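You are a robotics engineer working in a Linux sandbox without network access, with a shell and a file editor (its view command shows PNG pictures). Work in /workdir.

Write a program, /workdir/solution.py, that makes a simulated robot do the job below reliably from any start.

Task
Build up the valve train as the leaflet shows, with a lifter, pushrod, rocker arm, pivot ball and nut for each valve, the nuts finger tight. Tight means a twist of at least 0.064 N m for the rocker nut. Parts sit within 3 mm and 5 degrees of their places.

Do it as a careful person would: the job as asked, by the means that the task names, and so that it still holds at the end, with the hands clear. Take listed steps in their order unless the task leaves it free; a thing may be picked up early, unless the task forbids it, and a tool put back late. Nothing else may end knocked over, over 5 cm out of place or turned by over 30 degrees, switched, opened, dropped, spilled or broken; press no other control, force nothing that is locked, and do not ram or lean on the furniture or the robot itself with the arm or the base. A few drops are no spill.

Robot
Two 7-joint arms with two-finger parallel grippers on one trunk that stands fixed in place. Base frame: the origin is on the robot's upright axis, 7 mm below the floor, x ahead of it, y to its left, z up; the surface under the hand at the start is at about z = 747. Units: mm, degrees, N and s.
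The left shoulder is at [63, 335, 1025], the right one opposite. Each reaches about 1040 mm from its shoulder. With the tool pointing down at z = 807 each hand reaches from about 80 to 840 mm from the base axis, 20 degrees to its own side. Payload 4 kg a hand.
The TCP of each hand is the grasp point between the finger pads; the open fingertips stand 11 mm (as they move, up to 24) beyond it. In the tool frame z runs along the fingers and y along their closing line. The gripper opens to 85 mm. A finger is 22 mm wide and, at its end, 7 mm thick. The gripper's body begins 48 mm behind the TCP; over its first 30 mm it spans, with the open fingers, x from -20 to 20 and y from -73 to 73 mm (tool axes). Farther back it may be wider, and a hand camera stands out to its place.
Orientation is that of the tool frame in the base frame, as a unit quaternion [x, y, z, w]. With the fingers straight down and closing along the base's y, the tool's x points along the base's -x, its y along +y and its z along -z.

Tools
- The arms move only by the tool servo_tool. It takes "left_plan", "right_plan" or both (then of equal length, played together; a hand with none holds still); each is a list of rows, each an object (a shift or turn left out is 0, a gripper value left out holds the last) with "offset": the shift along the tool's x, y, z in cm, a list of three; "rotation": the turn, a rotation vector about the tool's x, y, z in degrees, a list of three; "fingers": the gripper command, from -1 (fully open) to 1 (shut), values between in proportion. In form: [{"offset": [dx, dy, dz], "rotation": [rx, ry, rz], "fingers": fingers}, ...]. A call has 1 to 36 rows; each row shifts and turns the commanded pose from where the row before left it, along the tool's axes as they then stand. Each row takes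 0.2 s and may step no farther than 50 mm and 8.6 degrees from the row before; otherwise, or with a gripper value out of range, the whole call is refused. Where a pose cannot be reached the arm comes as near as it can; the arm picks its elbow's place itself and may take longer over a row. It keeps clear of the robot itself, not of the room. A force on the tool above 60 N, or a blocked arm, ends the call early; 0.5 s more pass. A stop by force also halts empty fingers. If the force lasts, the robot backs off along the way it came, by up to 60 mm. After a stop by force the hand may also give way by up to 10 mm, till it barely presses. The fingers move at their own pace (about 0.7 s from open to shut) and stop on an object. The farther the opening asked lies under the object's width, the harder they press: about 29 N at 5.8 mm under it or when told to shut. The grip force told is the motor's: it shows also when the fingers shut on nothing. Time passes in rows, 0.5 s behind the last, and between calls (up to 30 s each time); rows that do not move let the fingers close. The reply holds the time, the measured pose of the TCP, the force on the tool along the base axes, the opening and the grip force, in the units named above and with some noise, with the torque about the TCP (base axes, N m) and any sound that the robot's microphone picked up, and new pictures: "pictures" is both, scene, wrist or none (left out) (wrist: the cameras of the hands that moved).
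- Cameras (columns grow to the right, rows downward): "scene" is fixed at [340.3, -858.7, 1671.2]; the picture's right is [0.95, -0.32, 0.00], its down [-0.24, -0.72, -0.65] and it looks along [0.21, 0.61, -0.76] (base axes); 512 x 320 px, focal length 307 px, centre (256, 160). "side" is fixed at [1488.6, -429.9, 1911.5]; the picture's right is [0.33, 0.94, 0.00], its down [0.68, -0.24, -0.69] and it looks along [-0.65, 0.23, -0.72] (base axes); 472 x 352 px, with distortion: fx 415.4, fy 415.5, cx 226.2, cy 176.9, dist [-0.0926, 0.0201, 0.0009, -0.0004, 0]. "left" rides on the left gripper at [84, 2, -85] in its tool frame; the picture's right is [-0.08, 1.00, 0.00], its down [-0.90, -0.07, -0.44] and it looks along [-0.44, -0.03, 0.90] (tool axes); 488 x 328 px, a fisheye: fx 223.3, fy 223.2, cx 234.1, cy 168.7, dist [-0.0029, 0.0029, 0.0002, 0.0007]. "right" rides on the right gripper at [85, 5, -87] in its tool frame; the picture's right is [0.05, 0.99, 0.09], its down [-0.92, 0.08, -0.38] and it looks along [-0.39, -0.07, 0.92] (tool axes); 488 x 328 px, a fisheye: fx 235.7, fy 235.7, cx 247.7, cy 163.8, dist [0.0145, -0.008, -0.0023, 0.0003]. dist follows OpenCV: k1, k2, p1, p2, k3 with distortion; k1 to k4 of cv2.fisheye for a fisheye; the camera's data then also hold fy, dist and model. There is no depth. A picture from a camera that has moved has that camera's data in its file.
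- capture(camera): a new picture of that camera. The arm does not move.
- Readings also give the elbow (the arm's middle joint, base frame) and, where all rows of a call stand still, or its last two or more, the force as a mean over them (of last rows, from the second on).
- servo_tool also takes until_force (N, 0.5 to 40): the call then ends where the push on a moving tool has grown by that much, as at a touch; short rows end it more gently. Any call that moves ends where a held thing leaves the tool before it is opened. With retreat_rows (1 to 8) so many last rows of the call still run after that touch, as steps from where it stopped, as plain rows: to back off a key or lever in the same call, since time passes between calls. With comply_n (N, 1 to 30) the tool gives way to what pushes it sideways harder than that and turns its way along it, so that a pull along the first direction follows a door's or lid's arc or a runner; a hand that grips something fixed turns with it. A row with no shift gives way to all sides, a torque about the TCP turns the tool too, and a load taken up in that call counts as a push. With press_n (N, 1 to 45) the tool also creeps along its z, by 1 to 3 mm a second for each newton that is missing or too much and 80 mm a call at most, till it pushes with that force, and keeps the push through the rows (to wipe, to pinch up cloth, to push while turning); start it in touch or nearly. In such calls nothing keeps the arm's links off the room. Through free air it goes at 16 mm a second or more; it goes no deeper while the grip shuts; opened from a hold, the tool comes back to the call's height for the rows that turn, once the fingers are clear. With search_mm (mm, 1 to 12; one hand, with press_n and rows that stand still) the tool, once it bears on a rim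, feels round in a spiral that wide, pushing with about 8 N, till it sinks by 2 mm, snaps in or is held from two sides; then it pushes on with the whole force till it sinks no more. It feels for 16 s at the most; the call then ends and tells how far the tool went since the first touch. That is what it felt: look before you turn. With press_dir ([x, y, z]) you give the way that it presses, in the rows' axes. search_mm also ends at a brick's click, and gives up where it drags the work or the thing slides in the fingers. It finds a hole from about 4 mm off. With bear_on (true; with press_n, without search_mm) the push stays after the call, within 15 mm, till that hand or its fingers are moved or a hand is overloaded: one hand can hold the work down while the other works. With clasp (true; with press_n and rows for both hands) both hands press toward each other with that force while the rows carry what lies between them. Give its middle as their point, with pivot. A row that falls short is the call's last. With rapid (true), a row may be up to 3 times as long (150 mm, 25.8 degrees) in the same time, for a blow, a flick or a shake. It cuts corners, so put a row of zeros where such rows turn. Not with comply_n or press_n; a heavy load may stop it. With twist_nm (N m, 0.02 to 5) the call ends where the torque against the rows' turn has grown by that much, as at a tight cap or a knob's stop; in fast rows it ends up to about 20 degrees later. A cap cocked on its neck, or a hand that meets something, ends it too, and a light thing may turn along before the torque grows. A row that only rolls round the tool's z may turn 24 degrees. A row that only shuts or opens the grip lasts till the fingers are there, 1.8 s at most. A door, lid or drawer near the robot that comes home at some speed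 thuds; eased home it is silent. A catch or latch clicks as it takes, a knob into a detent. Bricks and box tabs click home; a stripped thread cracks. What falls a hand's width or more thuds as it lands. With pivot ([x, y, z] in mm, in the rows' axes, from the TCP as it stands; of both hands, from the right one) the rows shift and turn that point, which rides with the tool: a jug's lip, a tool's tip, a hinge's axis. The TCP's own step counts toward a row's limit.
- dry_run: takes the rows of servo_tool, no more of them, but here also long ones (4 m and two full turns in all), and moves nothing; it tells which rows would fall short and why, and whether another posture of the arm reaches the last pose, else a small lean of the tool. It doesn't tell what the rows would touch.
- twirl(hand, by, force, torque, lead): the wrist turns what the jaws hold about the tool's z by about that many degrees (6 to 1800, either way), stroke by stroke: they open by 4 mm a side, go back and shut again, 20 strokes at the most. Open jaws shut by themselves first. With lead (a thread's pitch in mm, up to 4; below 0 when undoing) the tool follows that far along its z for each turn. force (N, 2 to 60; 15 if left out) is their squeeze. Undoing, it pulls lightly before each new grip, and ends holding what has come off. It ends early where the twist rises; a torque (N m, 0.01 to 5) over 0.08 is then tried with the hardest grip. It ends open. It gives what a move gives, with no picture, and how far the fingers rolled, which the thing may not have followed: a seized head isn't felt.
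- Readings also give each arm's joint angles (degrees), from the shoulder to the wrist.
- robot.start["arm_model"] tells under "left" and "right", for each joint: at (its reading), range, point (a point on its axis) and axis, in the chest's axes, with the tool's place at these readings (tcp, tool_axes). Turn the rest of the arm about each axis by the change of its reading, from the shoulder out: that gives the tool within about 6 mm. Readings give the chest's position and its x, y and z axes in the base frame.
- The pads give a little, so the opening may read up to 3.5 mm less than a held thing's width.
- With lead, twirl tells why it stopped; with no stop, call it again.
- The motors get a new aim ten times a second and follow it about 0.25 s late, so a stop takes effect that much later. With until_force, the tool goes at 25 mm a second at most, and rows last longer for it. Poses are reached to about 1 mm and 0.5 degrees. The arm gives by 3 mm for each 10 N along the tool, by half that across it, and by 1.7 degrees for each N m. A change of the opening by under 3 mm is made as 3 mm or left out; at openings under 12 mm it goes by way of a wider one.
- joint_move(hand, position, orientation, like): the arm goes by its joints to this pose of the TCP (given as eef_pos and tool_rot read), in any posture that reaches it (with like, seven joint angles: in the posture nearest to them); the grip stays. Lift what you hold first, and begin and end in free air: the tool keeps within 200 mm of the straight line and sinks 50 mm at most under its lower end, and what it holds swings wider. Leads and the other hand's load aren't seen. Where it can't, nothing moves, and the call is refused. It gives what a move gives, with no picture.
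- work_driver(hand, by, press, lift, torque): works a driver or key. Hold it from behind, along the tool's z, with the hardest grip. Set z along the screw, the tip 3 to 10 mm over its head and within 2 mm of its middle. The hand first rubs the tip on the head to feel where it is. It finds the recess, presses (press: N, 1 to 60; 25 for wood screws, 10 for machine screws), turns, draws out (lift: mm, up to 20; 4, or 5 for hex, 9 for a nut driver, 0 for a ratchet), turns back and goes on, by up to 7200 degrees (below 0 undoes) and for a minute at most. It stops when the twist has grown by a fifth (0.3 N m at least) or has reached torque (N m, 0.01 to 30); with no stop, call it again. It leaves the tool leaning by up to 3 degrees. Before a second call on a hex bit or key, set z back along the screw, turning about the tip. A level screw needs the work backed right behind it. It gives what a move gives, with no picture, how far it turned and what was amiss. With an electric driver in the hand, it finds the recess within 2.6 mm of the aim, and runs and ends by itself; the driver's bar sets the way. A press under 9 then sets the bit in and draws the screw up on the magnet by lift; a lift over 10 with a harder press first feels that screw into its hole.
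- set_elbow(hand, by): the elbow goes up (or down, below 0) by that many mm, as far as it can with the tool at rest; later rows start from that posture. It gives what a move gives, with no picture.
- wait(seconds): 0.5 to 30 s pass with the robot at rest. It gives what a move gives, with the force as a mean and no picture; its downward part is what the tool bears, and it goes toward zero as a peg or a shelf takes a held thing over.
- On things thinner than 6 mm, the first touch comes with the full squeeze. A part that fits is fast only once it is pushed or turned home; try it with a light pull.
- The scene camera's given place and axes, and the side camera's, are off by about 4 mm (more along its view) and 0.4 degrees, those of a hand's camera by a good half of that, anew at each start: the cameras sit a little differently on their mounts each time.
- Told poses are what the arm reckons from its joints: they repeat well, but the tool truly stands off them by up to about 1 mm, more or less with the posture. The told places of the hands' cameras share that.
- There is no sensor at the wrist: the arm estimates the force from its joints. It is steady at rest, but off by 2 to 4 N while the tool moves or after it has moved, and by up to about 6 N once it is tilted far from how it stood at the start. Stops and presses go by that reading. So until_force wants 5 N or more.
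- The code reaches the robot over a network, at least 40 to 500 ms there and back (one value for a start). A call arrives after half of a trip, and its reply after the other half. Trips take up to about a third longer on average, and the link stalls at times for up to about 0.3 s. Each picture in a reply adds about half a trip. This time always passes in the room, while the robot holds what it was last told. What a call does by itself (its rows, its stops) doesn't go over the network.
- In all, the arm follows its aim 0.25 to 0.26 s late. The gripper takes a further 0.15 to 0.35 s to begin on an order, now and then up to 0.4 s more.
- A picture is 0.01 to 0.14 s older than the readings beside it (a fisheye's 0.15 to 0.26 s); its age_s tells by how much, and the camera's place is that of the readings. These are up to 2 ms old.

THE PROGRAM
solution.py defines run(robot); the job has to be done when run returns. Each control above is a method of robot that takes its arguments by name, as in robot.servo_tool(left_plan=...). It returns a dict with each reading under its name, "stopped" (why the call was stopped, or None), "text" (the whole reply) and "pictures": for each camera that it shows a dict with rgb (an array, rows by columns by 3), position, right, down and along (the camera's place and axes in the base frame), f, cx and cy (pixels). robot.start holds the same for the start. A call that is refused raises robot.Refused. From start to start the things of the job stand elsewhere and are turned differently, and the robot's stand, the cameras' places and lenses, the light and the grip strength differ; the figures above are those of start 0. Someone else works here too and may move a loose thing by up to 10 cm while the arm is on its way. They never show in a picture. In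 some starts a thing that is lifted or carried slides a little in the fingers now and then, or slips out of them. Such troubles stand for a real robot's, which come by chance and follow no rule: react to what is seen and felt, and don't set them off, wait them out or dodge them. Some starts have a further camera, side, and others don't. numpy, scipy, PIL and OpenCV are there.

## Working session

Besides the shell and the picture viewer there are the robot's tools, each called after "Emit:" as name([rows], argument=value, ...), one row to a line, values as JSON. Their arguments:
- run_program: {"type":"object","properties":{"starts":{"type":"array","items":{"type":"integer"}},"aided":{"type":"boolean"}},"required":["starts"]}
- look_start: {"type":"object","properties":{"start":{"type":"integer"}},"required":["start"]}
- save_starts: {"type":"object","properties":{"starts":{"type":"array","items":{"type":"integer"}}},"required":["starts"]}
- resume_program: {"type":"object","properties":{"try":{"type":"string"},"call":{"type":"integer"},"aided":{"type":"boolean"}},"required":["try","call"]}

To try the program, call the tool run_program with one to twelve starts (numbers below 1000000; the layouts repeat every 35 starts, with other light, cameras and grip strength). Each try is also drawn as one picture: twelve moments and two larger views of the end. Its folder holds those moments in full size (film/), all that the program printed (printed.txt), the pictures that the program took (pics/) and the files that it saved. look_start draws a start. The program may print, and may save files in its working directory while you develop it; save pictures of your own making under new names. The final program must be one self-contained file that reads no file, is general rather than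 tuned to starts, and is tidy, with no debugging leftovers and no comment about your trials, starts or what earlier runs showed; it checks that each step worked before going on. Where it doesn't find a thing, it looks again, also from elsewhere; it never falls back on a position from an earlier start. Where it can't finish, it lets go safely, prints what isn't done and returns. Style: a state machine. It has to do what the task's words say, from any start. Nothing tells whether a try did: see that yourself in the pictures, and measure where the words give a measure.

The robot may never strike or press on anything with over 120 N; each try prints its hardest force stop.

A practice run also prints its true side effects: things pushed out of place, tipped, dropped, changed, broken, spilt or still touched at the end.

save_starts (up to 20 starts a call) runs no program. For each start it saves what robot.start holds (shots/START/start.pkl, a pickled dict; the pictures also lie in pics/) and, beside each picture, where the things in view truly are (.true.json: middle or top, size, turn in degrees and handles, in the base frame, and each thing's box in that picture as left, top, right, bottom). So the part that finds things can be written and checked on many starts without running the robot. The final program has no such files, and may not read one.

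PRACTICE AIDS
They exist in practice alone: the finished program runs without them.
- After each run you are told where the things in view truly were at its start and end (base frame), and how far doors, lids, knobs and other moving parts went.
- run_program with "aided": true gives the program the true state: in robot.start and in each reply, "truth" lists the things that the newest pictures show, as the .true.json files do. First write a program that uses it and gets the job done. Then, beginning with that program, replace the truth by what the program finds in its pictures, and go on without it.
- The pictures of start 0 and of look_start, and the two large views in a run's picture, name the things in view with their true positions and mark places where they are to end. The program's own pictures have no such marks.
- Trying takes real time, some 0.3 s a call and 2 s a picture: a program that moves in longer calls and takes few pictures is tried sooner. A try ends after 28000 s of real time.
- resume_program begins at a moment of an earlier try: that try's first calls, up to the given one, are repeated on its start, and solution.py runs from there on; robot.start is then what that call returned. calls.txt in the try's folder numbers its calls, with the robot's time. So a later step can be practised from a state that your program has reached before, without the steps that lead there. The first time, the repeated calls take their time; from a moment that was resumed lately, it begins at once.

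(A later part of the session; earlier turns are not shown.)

Emit:
run_program(starts=[157,158,159,160,161,162,163,164,165,166], aided=false)

```text
start 157: the program ran to its end; ended at 2369 s after 829 calls; force stops 0; side effects: none; picture: runs/057_start157/film.png
truly, at the start (base frame, mm): hydraulic lifter middle [316.0, 3.0, 761.0], turned 59.0 degrees; pushrod middle [445.0, 296.0, 819.0], turned -91.0 degrees; pressed rocker arm middle [495.0, -194.0, 752.0], turned 88.0 degrees; pivot ball middle [320.0, -53.0, 740.0], turned -141.0 degrees; hydraulic lifter middle [472.0, 281.0, 771.0], turned -126.0 degrees; pushrod middle [444.0, 243.0, 819.0], turned -91.0 degrees; pressed rocker arm middle [278.0, -232.0, 743.0], turned -168.0 degrees; pivot ball middle [476.0, -400.0, 750.0], turned -29.0 degrees; hydraulic lifter middle [519.0, 231.0, 761.0], turned 173.0 degrees; pushrod middle [443.0, 189.0, 819.0], turned -91.0 degrees; pressed rocker arm middle [290.0, -123.0, 743.0], turned -40.0 degrees; pivot ball middle [623.0, -85.0, 740.0], turned -38.0 degrees; hydraulic lifter middle [327.0, 311.0, 771.0], turned -159.0 degrees; pushrod middle [441.0, 136.0, 819.0], turned -91.0 degrees; pressed rocker arm middle [473.0, -510.0, 743.0], turned 141.0 degrees; pivot ball middle [318.0, -368.0, 743.0], turned 135.0 degrees
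truly, at the end (base frame, mm): hydraulic lifter middle [422.0, 34.0, 790.0], turned -81.0 degrees; pushrod middle [437.0, -138.0, 881.0], turned 108.0 degrees; pressed rocker arm middle [491.0, -22.0, 954.0], turned -92.0 degrees; pivot ball middle [484.0, -22.0, 954.0], turned -159.0 degrees; hydraulic lifter middle [419.0, -83.0, 790.0], turned 45.0 degrees; pushrod middle [438.0, -83.0, 881.0], turned 104.0 degrees; pressed rocker arm middle [490.0, -84.0, 954.0], turned -92.0 degrees; pivot ball middle [482.0, -139.0, 954.0], turned -145.0 degrees; hydraulic lifter middle [420.0, -21.0, 790.0], turned 59.0 degrees; pushrod middle [440.0, -21.0, 881.0], turned 159.0 degrees; pressed rocker arm middle [492.0, 32.0, 954.0], turned -90.0 degrees; pivot ball middle [483.0, -85.0, 954.0], turned -79.0 degrees; hydraulic lifter middle [417.0, -138.0, 790.0], turned 3.0 degrees; pushrod middle [441.0, 34.0, 881.0], turned 119.0 degrees; pressed rocker arm middle [488.0, -140.0, 954.0], turned -91.0 degrees; pivot ball middle [486.0, 33.0, 954.0], turned -24.0 degrees
Done: every part is in its place, and every nut is down and finger tight

start 158: the program ran to its end; ended at 3181 s after 1129 calls; force stops 0; side effects: none; picture: runs/057_start158/film.png
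truly, at the start (base frame, mm): hydraulic lifter middle [476.0, 178.0, 773.0], turned 152.0 degrees; pushrod middle [550.0, 376.0, 831.0], turned -103.0 degrees; pressed rocker arm middle [418.0, -345.0, 766.0], turned 45.0 degrees; pivot ball middle [486.0, 128.0, 760.0], turned 150.0 degrees; hydraulic lifter middle [316.0, 315.0, 773.0], turned 92.0 degrees; pushrod middle [537.0, 324.0, 831.0], turned -103.0 degrees; pressed rocker arm middle [475.0, -248.0, 766.0], turned -127.0 degrees; pivot ball middle [401.0, 48.0, 756.0], turned 88.0 degrees; hydraulic lifter middle [520.0, 396.0, 783.0], turned 88.0 degrees; pushrod middle [525.0, 272.0, 831.0], turned -103.0 degrees; pressed rocker arm middle [543.0, -177.0, 766.0], turned 33.0 degrees; pivot ball middle [600.0, -273.0, 762.0], turned 15.0 degrees; hydraulic lifter middle [546.0, 173.0, 773.0], turned 82.0 degrees; pushrod middle [513.0, 221.0, 831.0], turned -103.0 degrees; pressed rocker arm middle [629.0, -325.0, 766.0], turned -82.0 degrees; pivot ball middle [660.0, -460.0, 752.0], turned 24.0 degrees
truly, at the end (base frame, mm): hydraulic lifter middle [453.0, 17.0, 802.0], turned 138.0 degrees; pushrod middle [477.0, -43.0, 892.0], turned 102.0 degrees; pressed rocker arm middle [521.0, 23.0, 965.0], turned -85.0 degrees; pivot ball middle [522.0, -39.0, 964.0], turned -112.0 degrees; hydraulic lifter middle [458.0, -44.0, 802.0], turned -134.0 degrees; pushrod middle [482.0, -97.0, 893.0], turned 82.0 degrees; pressed rocker arm middle [527.0, -39.0, 965.0], turned -84.0 degrees; pivot ball middle [517.0, 22.0, 965.0], turned -95.0 degrees; hydraulic lifter middle [463.0, -99.0, 802.0], turned -180.0 degrees; pushrod middle [472.0, 18.0, 892.0], turned 99.0 degrees; pressed rocker arm middle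 [518.0, 78.0, 965.0], turned -85.0 degrees; pivot ball middle [526.0, -93.0, 965.0], turned -7.0 degrees; hydraulic lifter middle [448.0, 72.0, 802.0], turned -121.0 degrees; pushrod middle [467.0, 74.0, 893.0], turned 110.0 degrees; pressed rocker arm middle [533.0, -93.0, 965.0], turned -85.0 degrees; pivot ball middle [511.0, 78.0, 965.0], turned -99.0 degrees
FIT: the right hand fell short: stopped in row 2 (right hand): the held thing left the tool; the commanded pose is now the measured one
FIT: the right hand fell short: stopped in row 5 (right hand): the held thing left the tool; the commanded pose is now the measured one
FIT: the right hand fell short: stopped in row 5 (right hand): the held thing left the tool; the commanded pose is now the measured one
Done: every part is in its place, and every nut is down and finger tight

start 159: the program ran to its end; ended at 2434 s after 821 calls; force stops 0; side effects: none; picture: runs/057_start159/film.png
truly, at the start (base frame, mm): hydraulic lifter middle [397.0, 119.0, 771.0], turned 53.0 degrees; pushrod middle [572.0, 470.0, 822.0], turned -84.0 degrees; pressed rocker arm middle [541.0, -355.0, 756.0], turned 68.0 degrees; pivot ball middle [324.0, 69.0, 753.0], turned 73.0 degrees; hydraulic lifter middle [384.0, 308.0, 771.0], turned 134.0 degrees; pushrod middle [577.0, 424.0, 822.0], turned -84.0 degrees; pressed rocker arm middle [322.0, -290.0, 756.0], turned -120.0 degrees; pivot ball middle [372.0, 72.0, 753.0], turned -90.0 degrees; hydraulic lifter middle [699.0, 95.0, 771.0], turned -19.0 degrees; pushrod middle [582.0, 378.0, 822.0], turned -84.0 degrees; pressed rocker arm middle [493.0, -144.0, 766.0], turned 38.0 degrees; pivot ball middle [515.0, -63.0, 753.0], turned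 -175.0 degrees; hydraulic lifter middle [405.0, 414.0, 771.0], turned 56.0 degrees; pushrod middle [587.0, 331.0, 822.0], turned -84.0 degrees; pressed rocker arm middle [637.0, -240.0, 756.0], turned 121.0 degrees; pivot ball middle [559.0, -37.0, 760.0], turned -153.0 degrees
truly, at the end (base frame, mm): hydraulic lifter middle [482.0, 79.0, 797.0], turned -52.0 degrees; pushrod middle [494.0, 29.0, 877.0], turned 85.0 degrees; pressed rocker arm middle [542.0, 72.0, 941.0], turned -95.0 degrees; pivot ball middle [538.0, 73.0, 940.0], turned -163.0 degrees; hydraulic lifter middle [487.0, 133.0, 797.0], turned -137.0 degrees; pushrod middle [499.0, 77.0, 877.0], turned 81.0 degrees; pressed rocker arm middle [538.0, 25.0, 941.0], turned -96.0 degrees; pivot ball middle [534.0, 25.0, 940.0], turned 58.0 degrees; hydraulic lifter middle [492.0, 181.0, 797.0], turned 67.0 degrees; pushrod middle [504.0, 131.0, 877.0], turned -114.0 degrees; pressed rocker arm middle [554.0, 175.0, 941.0], turned -95.0 degrees; pivot ball middle [543.0, 127.0, 940.0], turned 49.0 degrees; hydraulic lifter middle [478.0, 30.0, 797.0], turned 106.0 degrees; pushrod middle [508.0, 179.0, 877.0], turned 88.0 degrees; pressed rocker arm middle [547.0, 127.0, 941.0], turned -95.0 degrees; rocker nut middle [543.0, 127.0, 957.0], turned -170.0 degrees
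Done: every part is in its place, and every nut is down and finger tight

start 160: the program ran to its end; ended at 2581 s after 797 calls; force stops 0; side effects: none; picture: runs/057_start160/film.png
truly, at the start (base frame, mm): hydraulic lifter middle [378.0, 421.0, 773.0], turned -119.0 degrees; pushrod middle [476.0, 307.0, 826.0], turned -72.0 degrees; pressed rocker arm middle [314.0, -224.0, 758.0], turned -31.0 degrees; pivot ball middle [412.0, -258.0, 764.0], turned -153.0 degrees; hydraulic lifter middle [363.0, -27.0, 773.0], turned 47.0 degrees; pushrod middle [492.0, 260.0, 826.0], turned -72.0 degrees; pressed rocker arm middle [309.0, -495.0, 758.0], turned 139.0 degrees; pivot ball middle [293.0, -301.0, 754.0], turned -154.0 degrees; hydraulic lifter middle [484.0, 409.0, 773.0], turned -131.0 degrees; pushrod middle [507.0, 214.0, 826.0], turned -72.0 degrees; pressed rocker arm middle [658.0, -204.0, 758.0], turned 61.0 degrees; pivot ball middle [514.0, -200.0, 762.0], turned -45.0 degrees; hydraulic lifter middle [315.0, -151.0, 773.0], turned 65.0 degrees; pushrod middle [522.0, 168.0, 826.0], turned -72.0 degrees; pressed rocker arm middle [451.0, -504.0, 758.0], turned -66.0 degrees; pivot ball middle [528.0, -397.0, 764.0], turned -169.0 degrees
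truly, at the end (base frame, mm): hydraulic lifter middle [436.0, -138.0, 800.0], turned -31.0 degrees; pushrod middle [454.0, -140.0, 883.0], turned -112.0 degrees; pressed rocker arm middle [510.0, -36.0, 950.0], turned -95.0 degrees; pivot ball middle [503.0, -37.0, 949.0], turned 130.0 degrees; hydraulic lifter middle [450.0, 19.0, 800.0], turned -64.0 degrees; pushrod middle [458.0, -89.0, 883.0], turned -95.0 degrees; pressed rocker arm middle [505.0, -93.0, 950.0], turned -95.0 degrees; pivot ball middle [499.0, -93.0, 949.0], turned -164.0 degrees; hydraulic lifter middle [441.0, -87.0, 800.0], turned -48.0 degrees; pushrod middle [463.0, -33.0, 883.0], turned -99.0 degrees; pressed rocker arm middle [514.0, 13.0, 950.0], turned -95.0 degrees; pivot ball middle [509.0, 13.0, 949.0], turned -139.0 degrees; hydraulic lifter middle [446.0, -32.0, 800.0], turned -124.0 degrees; pushrod middle [468.0, 18.0, 883.0], turned -95.0 degrees; pressed rocker arm middle [501.0, -144.0, 950.0], turned -94.0 degrees; pivot ball middle [494.0, -143.0, 949.0], turned -135.0 degrees
PICK: the rocker arm is no longer where it was
Done: every part is in its place, and every nut is down and finger tight

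start 161: the program ran to its end; ended at 2530 s after 904 calls; force stops 0; side effects: none; picture: runs/057_start161/film.png
truly, at the start (base frame, mm): hydraulic lifter middle [495.0, -3.0, 780.0], turned -177.0 degrees; pushrod middle [396.0, 219.0, 827.0], turned -94.0 degrees; pressed rocker arm middle [299.0, -487.0, 765.0], turned 84.0 degrees; pivot ball middle [673.0, -442.0, 752.0], turned -176.0 degrees; hydraulic lifter middle [568.0, 165.0, 771.0], turned -131.0 degrees; pushrod middle [392.0, 168.0, 827.0], turned -94.0 degrees; pressed rocker arm middle [480.0, -301.0, 763.0], turned 124.0 degrees; pivot ball middle [398.0, -13.0, 760.0], turned -57.0 degrees; hydraulic lifter middle [629.0, -117.0, 771.0], turned -168.0 degrees; pushrod middle [389.0, 118.0, 827.0], turned -94.0 degrees; pressed rocker arm middle [477.0, -589.0, 755.0], turned -112.0 degrees; pivot ball middle [308.0, -163.0, 752.0], turned 127.0 degrees; hydraulic lifter middle [558.0, 105.0, 771.0], turned 4.0 degrees; pushrod middle [385.0, 68.0, 827.0], turned -94.0 degrees; pressed rocker arm middle [315.0, -562.0, 765.0], turned -28.0 degrees; pivot ball middle [333.0, -284.0, 752.0], turned -152.0 degrees
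truly, at the end (base frame, mm): hydraulic lifter middle [414.0, -66.0, 800.0], turned -112.0 degrees; pushrod middle [429.0, -119.0, 886.0], turned 72.0 degrees; pressed rocker arm middle [481.0, -69.0, 955.0], turned -94.0 degrees; pivot ball middle [465.0, -233.0, 955.0], turned 158.0 degrees; hydraulic lifter middle [404.0, -229.0, 800.0], turned 96.0 degrees; pushrod middle [432.0, -67.0, 886.0], turned 94.0 degrees; pressed rocker arm middle [477.0, -122.0, 955.0], turned -94.0 degrees; pivot ball middle [471.0, -121.0, 955.0], turned -165.0 degrees; hydraulic lifter middle [408.0, -176.0, 800.0], turned -82.0 degrees; pushrod middle [426.0, -177.0, 886.0], turned -108.0 degrees; pressed rocker arm middle [471.0, -233.0, 955.0], turned -94.0 degrees; pivot ball middle [475.0, -69.0, 954.0], turned -115.0 degrees; hydraulic lifter middle [411.0, -118.0, 800.0], turned -136.0 degrees; pushrod middle [423.0, -230.0, 886.0], turned -108.0 degrees; pressed rocker arm middle [474.0, -181.0, 955.0], turned -93.0 degrees; pivot ball middle [468.0, -180.0, 955.0], turned 124.0 degrees
Done: every part is in its place, and every nut is down and finger tight

start 162: the program ran to its end; ended at 2601 s after 905 calls; force stops 0; side effects: none; picture: runs/057_start162/film.png
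truly, at the start (base frame, mm): hydraulic lifter middle [567.0, 39.0, 770.0], turned 121.0 degrees; pushrod middle [471.0, 180.0, 823.0], turned -93.0 degrees; pressed rocker arm middle [761.0, -533.0, 754.0], turned 153.0 degrees; pivot ball middle [435.0, -530.0, 751.0], turned 178.0 degrees; hydraulic lifter middle [612.0, 180.0, 770.0], turned 175.0 degrees; pushrod middle [468.0, 132.0, 823.0], turned -93.0 degrees; pressed rocker arm middle [812.0, -411.0, 754.0], turned -79.0 degrees; pivot ball middle [351.0, -205.0, 751.0], turned 128.0 degrees; hydraulic lifter middle [494.0, 250.0, 770.0], turned 12.0 degrees; pushrod middle [466.0, 84.0, 823.0], turned -93.0 degrees; pressed rocker arm middle [421.0, -196.0, 754.0], turned 10.0 degrees; pivot ball middle [516.0, -307.0, 759.0], turned 1.0 degrees; hydraulic lifter middle [640.0, 22.0, 770.0], turned 22.0 degrees; pushrod middle [464.0, 36.0, 823.0], turned -93.0 degrees; pressed rocker arm middle [578.0, -352.0, 764.0], turned -50.0 degrees; pivot ball middle [384.0, -376.0, 751.0], turned 167.0 degrees
truly, at the end (base frame, mm): hydraulic lifter middle [503.0, -150.0, 797.0], turned -133.0 degrees; pushrod middle [517.0, -100.0, 879.0], turned 79.0 degrees; pressed rocker arm middle [571.0, -253.0, 944.0], turned -87.0 degrees; pivot ball middle [566.0, -253.0, 944.0], turned 175.0 degrees; hydraulic lifter middle [499.0, -101.0, 797.0], turned -69.0 degrees; pushrod middle [520.0, -150.0, 879.0], turned -106.0 degrees; pressed rocker arm middle [568.0, -203.0, 944.0], turned -87.0 degrees; pivot ball middle [557.0, -98.0, 944.0], turned 115.0 degrees; hydraulic lifter middle [505.0, -206.0, 797.0], turned -98.0 degrees; pushrod middle [523.0, -205.0, 879.0], turned -116.0 degrees; pressed rocker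 arm middle [564.0, -97.0, 944.0], turned -87.0 degrees; pivot ball middle [560.0, -148.0, 944.0], turned 73.0 degrees; hydraulic lifter middle [508.0, -256.0, 797.0], turned 116.0 degrees; pushrod middle [525.0, -255.0, 879.0], turned -114.0 degrees; pressed rocker arm middle [566.0, -148.0, 944.0], turned -87.0 degrees; pivot ball middle [563.0, -203.0, 944.0], turned 117.0 degrees
FIT: the right hand fell short: stopped in row 4 (right hand): the held thing left the tool; the commanded pose is now the measured one
Done: every part is in its place, and every nut is down and finger tight

start 163: the program ran to its end; ended at 2382 s after 803 calls; force stops 0; side effects: none; picture: runs/057_start163/film.png
truly, at the start (base frame, mm): hydraulic lifter middle [687.0, 170.0, 755.0], turned 100.0 degrees; pushrod middle [645.0, 115.0, 808.0], turned -80.0 degrees; pressed rocker arm middle [738.0, -334.0, 740.0], turned 7.0 degrees; pivot ball middle [402.0, -453.0, 736.0], turned -83.0 degrees; hydraulic lifter middle [540.0, 106.0, 765.0], turned -92.0 degrees; pushrod middle [653.0, 68.0, 808.0], turned -80.0 degrees; pressed rocker arm middle [718.0, -429.0, 740.0], turned 100.0 degrees; pivot ball middle [445.0, -363.0, 736.0], turned 21.0 degrees; hydraulic lifter middle [499.0, -12.0, 755.0], turned 82.0 degrees; pushrod middle [661.0, 21.0, 808.0], turned -80.0 degrees; pressed rocker arm middle [519.0, -365.0, 746.0], turned -51.0 degrees; pivot ball middle [574.0, -661.0, 736.0], turned 158.0 degrees; hydraulic lifter middle [435.0, 68.0, 755.0], turned 176.0 degrees; pushrod middle [670.0, -26.0, 808.0], turned -80.0 degrees; pressed rocker arm middle [753.0, -547.0, 740.0], turned 6.0 degrees; pivot ball middle [650.0, -680.0, 736.0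], turned -6.0 degrees
truly, at the end (base frame, mm): hydraulic lifter middle [537.0, -189.0, 782.0], turned -113.0 degrees; pushrod middle [558.0, -141.0, 864.0], turned -110.0 degrees; pressed rocker arm middle [600.0, -194.0, 930.0], turned -94.0 degrees; pivot ball middle [594.0, -193.0, 929.0], turned -3.0 degrees; hydraulic lifter middle [541.0, -139.0, 782.0], turned 117.0 degrees; pushrod middle [554.0, -190.0, 864.0], turned -110.0 degrees; pressed rocker arm middle [603.0, -144.0, 930.0], turned -94.0 degrees; pivot ball middle [597.0, -144.0, 929.0], turned -103.0 degrees; hydraulic lifter middle [530.0, -294.0, 782.0], turned 150.0 degrees; pushrod middle [547.0, -296.0, 864.0], turned -123.0 degrees; pressed rocker arm middle [597.0, -249.0, 930.0], turned -94.0 degrees; pivot ball middle [590.0, -248.0, 929.0], turned 54.0 degrees; hydraulic lifter middle [533.0, -245.0, 782.0], turned 123.0 degrees; pushrod middle [550.0, -246.0, 864.0], turned -123.0 degrees; pressed rocker arm middle [592.0, -299.0, 930.0], turned -94.0 degrees; pivot ball middle [587.0, -298.0, 929.0], turned 143.0 degrees
Done: every part is in its place, and every nut is down and finger tight

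start 164: the program ran to its end; ended at 3137 s after 1231 calls; force stops 0; side effects: none; picture: runs/057_start164/film.png
truly, at the start (base frame, mm): hydraulic lifter middle [342.0, 0.0, 764.0], turned -172.0 degrees; pushrod middle [605.0, 152.0, 817.0], turned -86.0 degrees; pressed rocker arm middle [685.0, -373.0, 748.0], turned 61.0 degrees; pivot ball middle [294.0, -288.0, 745.0], turned -12.0 degrees; hydraulic lifter middle [413.0, 183.0, 764.0], turned 180.0 degrees; pushrod middle [608.0, 104.0, 817.0], turned -86.0 degrees; pressed rocker arm middle [550.0, -326.0, 756.0], turned -71.0 degrees; pivot ball middle [375.0, -309.0, 745.0], turned 110.0 degrees; hydraulic lifter middle [581.0, 23.0, 773.0], turned 46.0 degrees; pushrod middle [611.0, 55.0, 817.0], turned -86.0 degrees; pressed rocker arm middle [322.0, -382.0, 748.0], turned 113.0 degrees; pivot ball middle [364.0, -228.0, 745.0], turned -161.0 degrees; hydraulic lifter middle [331.0, 67.0, 764.0], turned -108.0 degrees; pushrod middle [614.0, 7.0, 817.0], turned -86.0 degrees; pressed rocker arm middle [337.0, -597.0, 748.0], turned 7.0 degrees; pivot ball middle [697.0, -597.0, 745.0], turned -134.0 degrees
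truly, at the end (base frame, mm): hydraulic lifter middle [457.0, -269.0, 791.0], turned 76.0 degrees; pushrod middle [471.0, -218.0, 874.0], turned -122.0 degrees; pressed rocker arm middle [514.0, -159.0, 941.0], turned -87.0 degrees; pivot ball middle [513.0, -216.0, 940.0], turned -10.0 degrees; hydraulic lifter middle [454.0, -219.0, 791.0], turned 103.0 degrees; pushrod middle [465.0, -111.0, 874.0], turned -124.0 degrees; pressed rocker arm middle [518.0, -216.0, 940.0], turned -87.0 degrees; pivot ball middle [515.0, -266.0, 940.0], turned 158.0 degrees; hydraulic lifter middle [448.0, -112.0, 791.0], turned 26.0 degrees; pushrod middle [474.0, -269.0, 874.0], turned -121.0 degrees; pressed rocker arm middle [510.0, -109.0, 940.0], turned -87.0 degrees; pivot ball middle [509.0, -160.0, 940.0], turned 123.0 degrees; hydraulic lifter middle [451.0, -163.0, 791.0], turned 145.0 degrees; pushrod middle [468.0, -162.0, 874.0], turned -137.0 degrees; pressed rocker arm middle [520.0, -266.0, 940.0], turned -87.0 degrees; pivot ball middle [506.0, -109.0, 940.0], turned -87.0 degrees
PICK: the fingers stand 0 mm apart on a part 16 mm wide
Not done: 1 x nut not put on
Not done: 4 x rocker arm not seen square under a tight nut

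start 165: the program ran to its end; ended at 3677 s after 1404 calls; force stops 0; side effects: none; picture: runs/057_start165/film.png
truly, at the start (base frame, mm): hydraulic lifter middle [273.0, 149.0, 766.0], turned 159.0 degrees; pushrod middle [506.0, 386.0, 820.0], turned -105.0 degrees; pressed rocker arm middle [650.0, -58.0, 751.0], turned -50.0 degrees; pivot ball middle [358.0, -179.0, 757.0], turned 111.0 degrees; hydraulic lifter middle [336.0, 170.0, 766.0], turned 82.0 degrees; pushrod middle [493.0, 339.0, 820.0], turned -105.0 degrees; pressed rocker arm middle [286.0, -247.0, 751.0], turned -159.0 degrees; pivot ball middle [589.0, -133.0, 747.0], turned 38.0 degrees; hydraulic lifter middle [626.0, 336.0, 766.0], turned 149.0 degrees; pushrod middle [481.0, 291.0, 820.0], turned -105.0 degrees; pressed rocker arm middle [366.0, -443.0, 751.0], turned 150.0 degrees; pivot ball middle [385.0, -91.0, 755.0], turned -143.0 degrees; hydraulic lifter middle [546.0, 255.0, 766.0], turned -64.0 degrees; pushrod middle [469.0, 244.0, 820.0], turned -105.0 degrees; pressed rocker arm middle [524.0, -321.0, 761.0], turned 162.0 degrees; pivot ball middle [351.0, -125.0, 757.0], turned -36.0 degrees
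truly, at the end (base frame, mm): hydraulic lifter middle [404.0, 72.0, 794.0], turned -5.0 degrees; pushrod middle [421.0, -36.0, 878.0], turned -139.0 degrees; pressed rocker arm middle [469.0, 123.0, 945.0], turned -90.0 degrees; pivot ball middle [462.0, -36.0, 944.0], turned 164.0 degrees; hydraulic lifter middle [403.0, 15.0, 794.0], turned -108.0 degrees; pushrod middle [421.0, 16.0, 878.0], turned -133.0 degrees; pressed rocker arm middle [468.0, 15.0, 945.0], turned -90.0 degrees; pivot ball middle [462.0, 15.0, 944.0], turned 104.0 degrees; hydraulic lifter middle [403.0, -36.0, 794.0], turned -101.0 degrees; pushrod middle [422.0, 72.0, 878.0], turned -110.0 degrees; pressed rocker arm middle [467.0, -35.0, 945.0], turned -90.0 degrees; pivot ball middle [463.0, 123.0, 944.0], turned -22.0 degrees; hydraulic lifter middle [404.0, 123.0, 794.0], turned 131.0 degrees; pushrod middle [422.0, 123.0, 878.0], turned -105.0 degrees; pressed rocker arm middle [467.0, 72.0, 945.0], turned -91.0 degrees; pivot ball middle [463.0, 72.0, 944.0], turned 34.0 degrees
FIT: the left hand fell short: stopped (left hand): the held thing left the tool; the commanded pose is now the measured one
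FIT: the left hand fell short: stopped in row 4 (left hand): the held thing left the tool; the commanded pose is now the measured one
FIT: the left hand fell short: stopped (left hand): the held thing left the tool; the commanded pose is now the measured one
PICK: the rocker arm is no longer where it was
FIT: the right hand fell short: stopped in row 5 (right hand): the held thing left the tool; the commanded pose is now the measured one
FIT: the right hand fell short: stopped in row 5 (right hand): the held thing left the tool; the commanded pose is now the measured one
Done: every part is in its place, and every nut is down and finger tight

start 166: the program ran to its end; ended at 2927 s after 942 calls; force stops 0; side effects: none; picture: runs/057_start166/film.png
truly, at the start (base frame, mm): hydraulic lifter middle [480.0, 431.0, 762.0], turned -51.0 degrees; pushrod middle [555.0, 319.0, 817.0], turned -89.0 degrees; pressed rocker arm middle [432.0, -2.0, 747.0], turned -55.0 degrees; pivot ball middle [391.0, -317.0, 753.0], turned 48.0 degrees; hydraulic lifter middle [661.0, 451.0, 762.0], turned -58.0 degrees; pushrod middle [556.0, 269.0, 817.0], turned -89.0 degrees; pressed rocker arm middle [705.0, -358.0, 747.0], turned -3.0 degrees; pivot ball middle [411.0, -74.0, 743.0], turned -143.0 degrees; hydraulic lifter middle [515.0, 370.0, 762.0], turned -79.0 degrees; pushrod middle [557.0, 219.0, 817.0], turned -89.0 degrees; pressed rocker arm middle [748.0, -159.0, 747.0], turned 169.0 degrees; pivot ball middle [634.0, -79.0, 751.0], turned 177.0 degrees; hydraulic lifter middle [656.0, 290.0, 762.0], turned -155.0 degrees; pushrod middle [559.0, 170.0, 817.0], turned -89.0 degrees; pressed rocker arm middle [528.0, -308.0, 757.0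], turned 112.0 degrees; pivot ball middle [514.0, -134.0, 751.0], turned -10.0 degrees
truly, at the end (base frame, mm): hydraulic lifter middle [498.0, -38.0, 790.0], turned 15.0 degrees; pushrod middle [516.0, -38.0, 875.0], turned 86.0 degrees; pressed rocker arm middle [564.0, 20.0, 943.0], turned -90.0 degrees; hydraulic lifter middle [499.0, -90.0, 790.0], turned 53.0 degrees; pushrod middle [516.0, 19.0, 875.0], turned 85.0 degrees; pressed rocker arm middle [564.0, -90.0, 943.0], turned -89.0 degrees; pivot ball middle [558.0, -89.0, 942.0], turned 65.0 degrees; hydraulic lifter middle [498.0, 19.0, 790.0], turned 101.0 degrees; pushrod middle [515.0, 71.0, 875.0], turned 85.0 degrees; pressed rocker arm middle [563.0, -38.0, 943.0], turned -89.0 degrees; pivot ball middle [558.0, 20.0, 942.0], turned 103.0 degrees; hydraulic lifter middle [498.0, 71.0, 790.0], turned 102.0 degrees; pushrod middle [517.0, -89.0, 875.0], turned -144.0 degrees; pressed rocker arm middle [563.0, 71.0, 943.0], turned -90.0 degrees; rocker nut middle [557.0, 71.0, 961.0], turned -144.0 degrees; rocker nut middle [558.0, -38.0, 961.0], turned 168.0 degrees
PICK: the rocker arm is no longer where it was
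INSPECT: no way to take the pivot ball
INSPECT: no way to take the pivot ball
INSPECT: no way to take the pivot ball
INSPECT: no way to take the pivot ball
Done: every part is in its place, and every nut is down and finger tight
```

View /workdir/runs/057_start164/film.png

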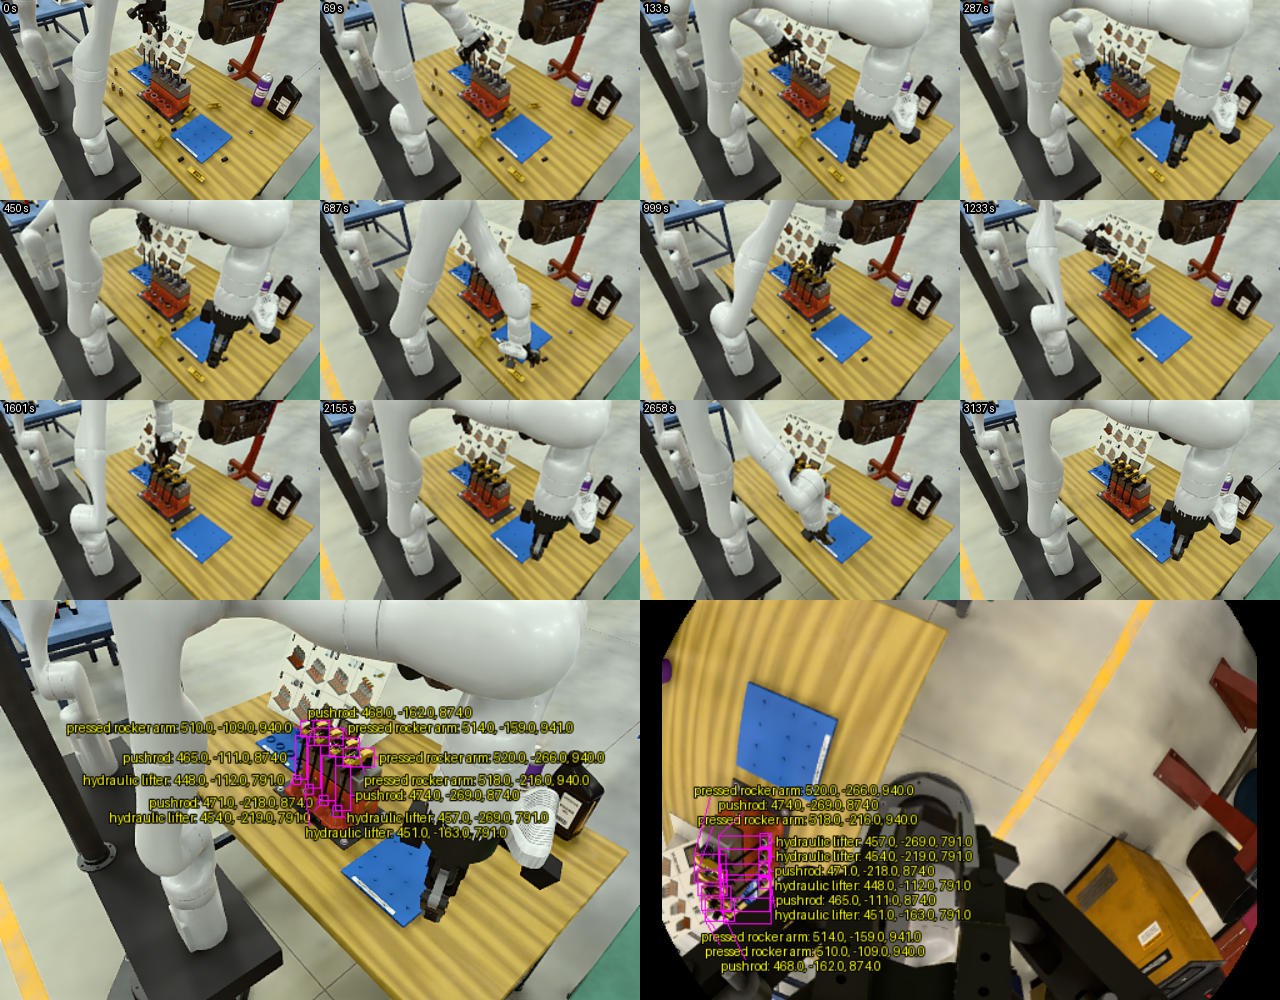

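```bash
cd /workdir; grep -n twirl runs/057_start164/calls.txt | awk '{print $1}' | cut -d: -f1 | tr '\n' ' '; echo; ls runs/057_start164/pics/*.png | sed 's/.*\///;s/.png//;s/_right/r/;s/_left/l/' | sort -n | awk '$1+0>540' | tr '\n' ' '; cat pm.py
```

```text
596 597 598 599 653 654 655 656 734 735 736 737 
543r 548r 551r 555r 561r 573r 578r 581r 583r 586r 602r 607r 610r 612r 616r 631r 639r 645r 663r 665r 670r 692r 700r 706r 724r 727r 732r 754r 757r 762r 777r 783r 789r 807r 810r 814r 833l 836l 846r 849r 852r 855r 858r 861r 864r 867r 875l 878l 881l 884l 887l 890l 894l 897l 904r 906r 909r 912r 916r 919r 922r 925r 928r 931r 935r 938r 947l 950l 953l 956l 959l 962l 965l 968l 972l 975l 982r 984r 987r 990r 993r 996r 999r 1002r 1005r 1009r 1014r 1017r 1025l 1028l 1031l 1034l 1037l 1040l 1043l 1046l 1050l 1053l 1060r 1062r 1065r 1068r 1073r 1076r 1079r 1082r 1085r 1088r 1092r 1095r 1103l 1106l 1109l 1112l 1115l 1118l 1121l 1124l 1128l 1131l 1138r 1141r 1144r 1147r 1150r 1153r 1156r 1159r 1162r 1166r 1170r 1173r 1181l 1184l 1187l 1190l 1193l 1196l 1199l 1202l 1206l 1209l 1217r 1219r 1222r 1225r 1229r 1232r 1235r 1238r 1241r 1244r 1248r 1251r 1259l 1262l 1265l 1268l 1271l 1274l 1277l 1280l 1284l 1287l 1295r 1297r """pm.py run:start a-b [w] [cols] [crop x0,y0,x1,y1] : montage of the pictures that a try took"""
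import sys,glob,os,cv2,numpy as np
d='/workdir/runs/%03d_start%d'%tuple(map(int,sys.argv[1].split(':'))); rs=[tuple(map(int,(r+'-'+r).split('-')[:2])) for r in sys.argv[2].split(',')]
w=int(sys.argv[3]) if len(sys.argv)>3 else 240; cols=int(sys.argv[4]) if len(sys.argv)>4 else 6
c=list(map(int,sys.argv[5].split(','))) if len(sys.argv)>5 else [130,130,360,328]
fs=sorted((int(os.path.basename(f).split('_')[0]),f) for f in glob.glob(d+'/pics/*t.png')); ims=[]
for n,f in fs:
    if any(a<=n<=b for a,b in rs):
        im=cv2.imread(f)[c[1]:c[3],c[0]:c[2]]; im=(255*(im/255)**.7).astype(np.uint8); im=cv2.resize(im,(w,w*im.shape[0]//im.shape[1]),interpolation=cv2.INTER_CUBIC)
        cv2.putText(im,str(n),(3,16),0,.55,(0,255,255),2); ims.append(im)
while len(ims)%cols: ims.append(0*ims[0])
cv2.imwrite('/workdir/v/a.png',np.vstack([np.hstack(ims[i:i+cols]) for i in range(0,len(ims),cols)])); print(len(ims))
```

```bash
cd /workdir && python pm.py 57:164 807-858,904-912 440 4 40,0,448,328
```

```text
16
```

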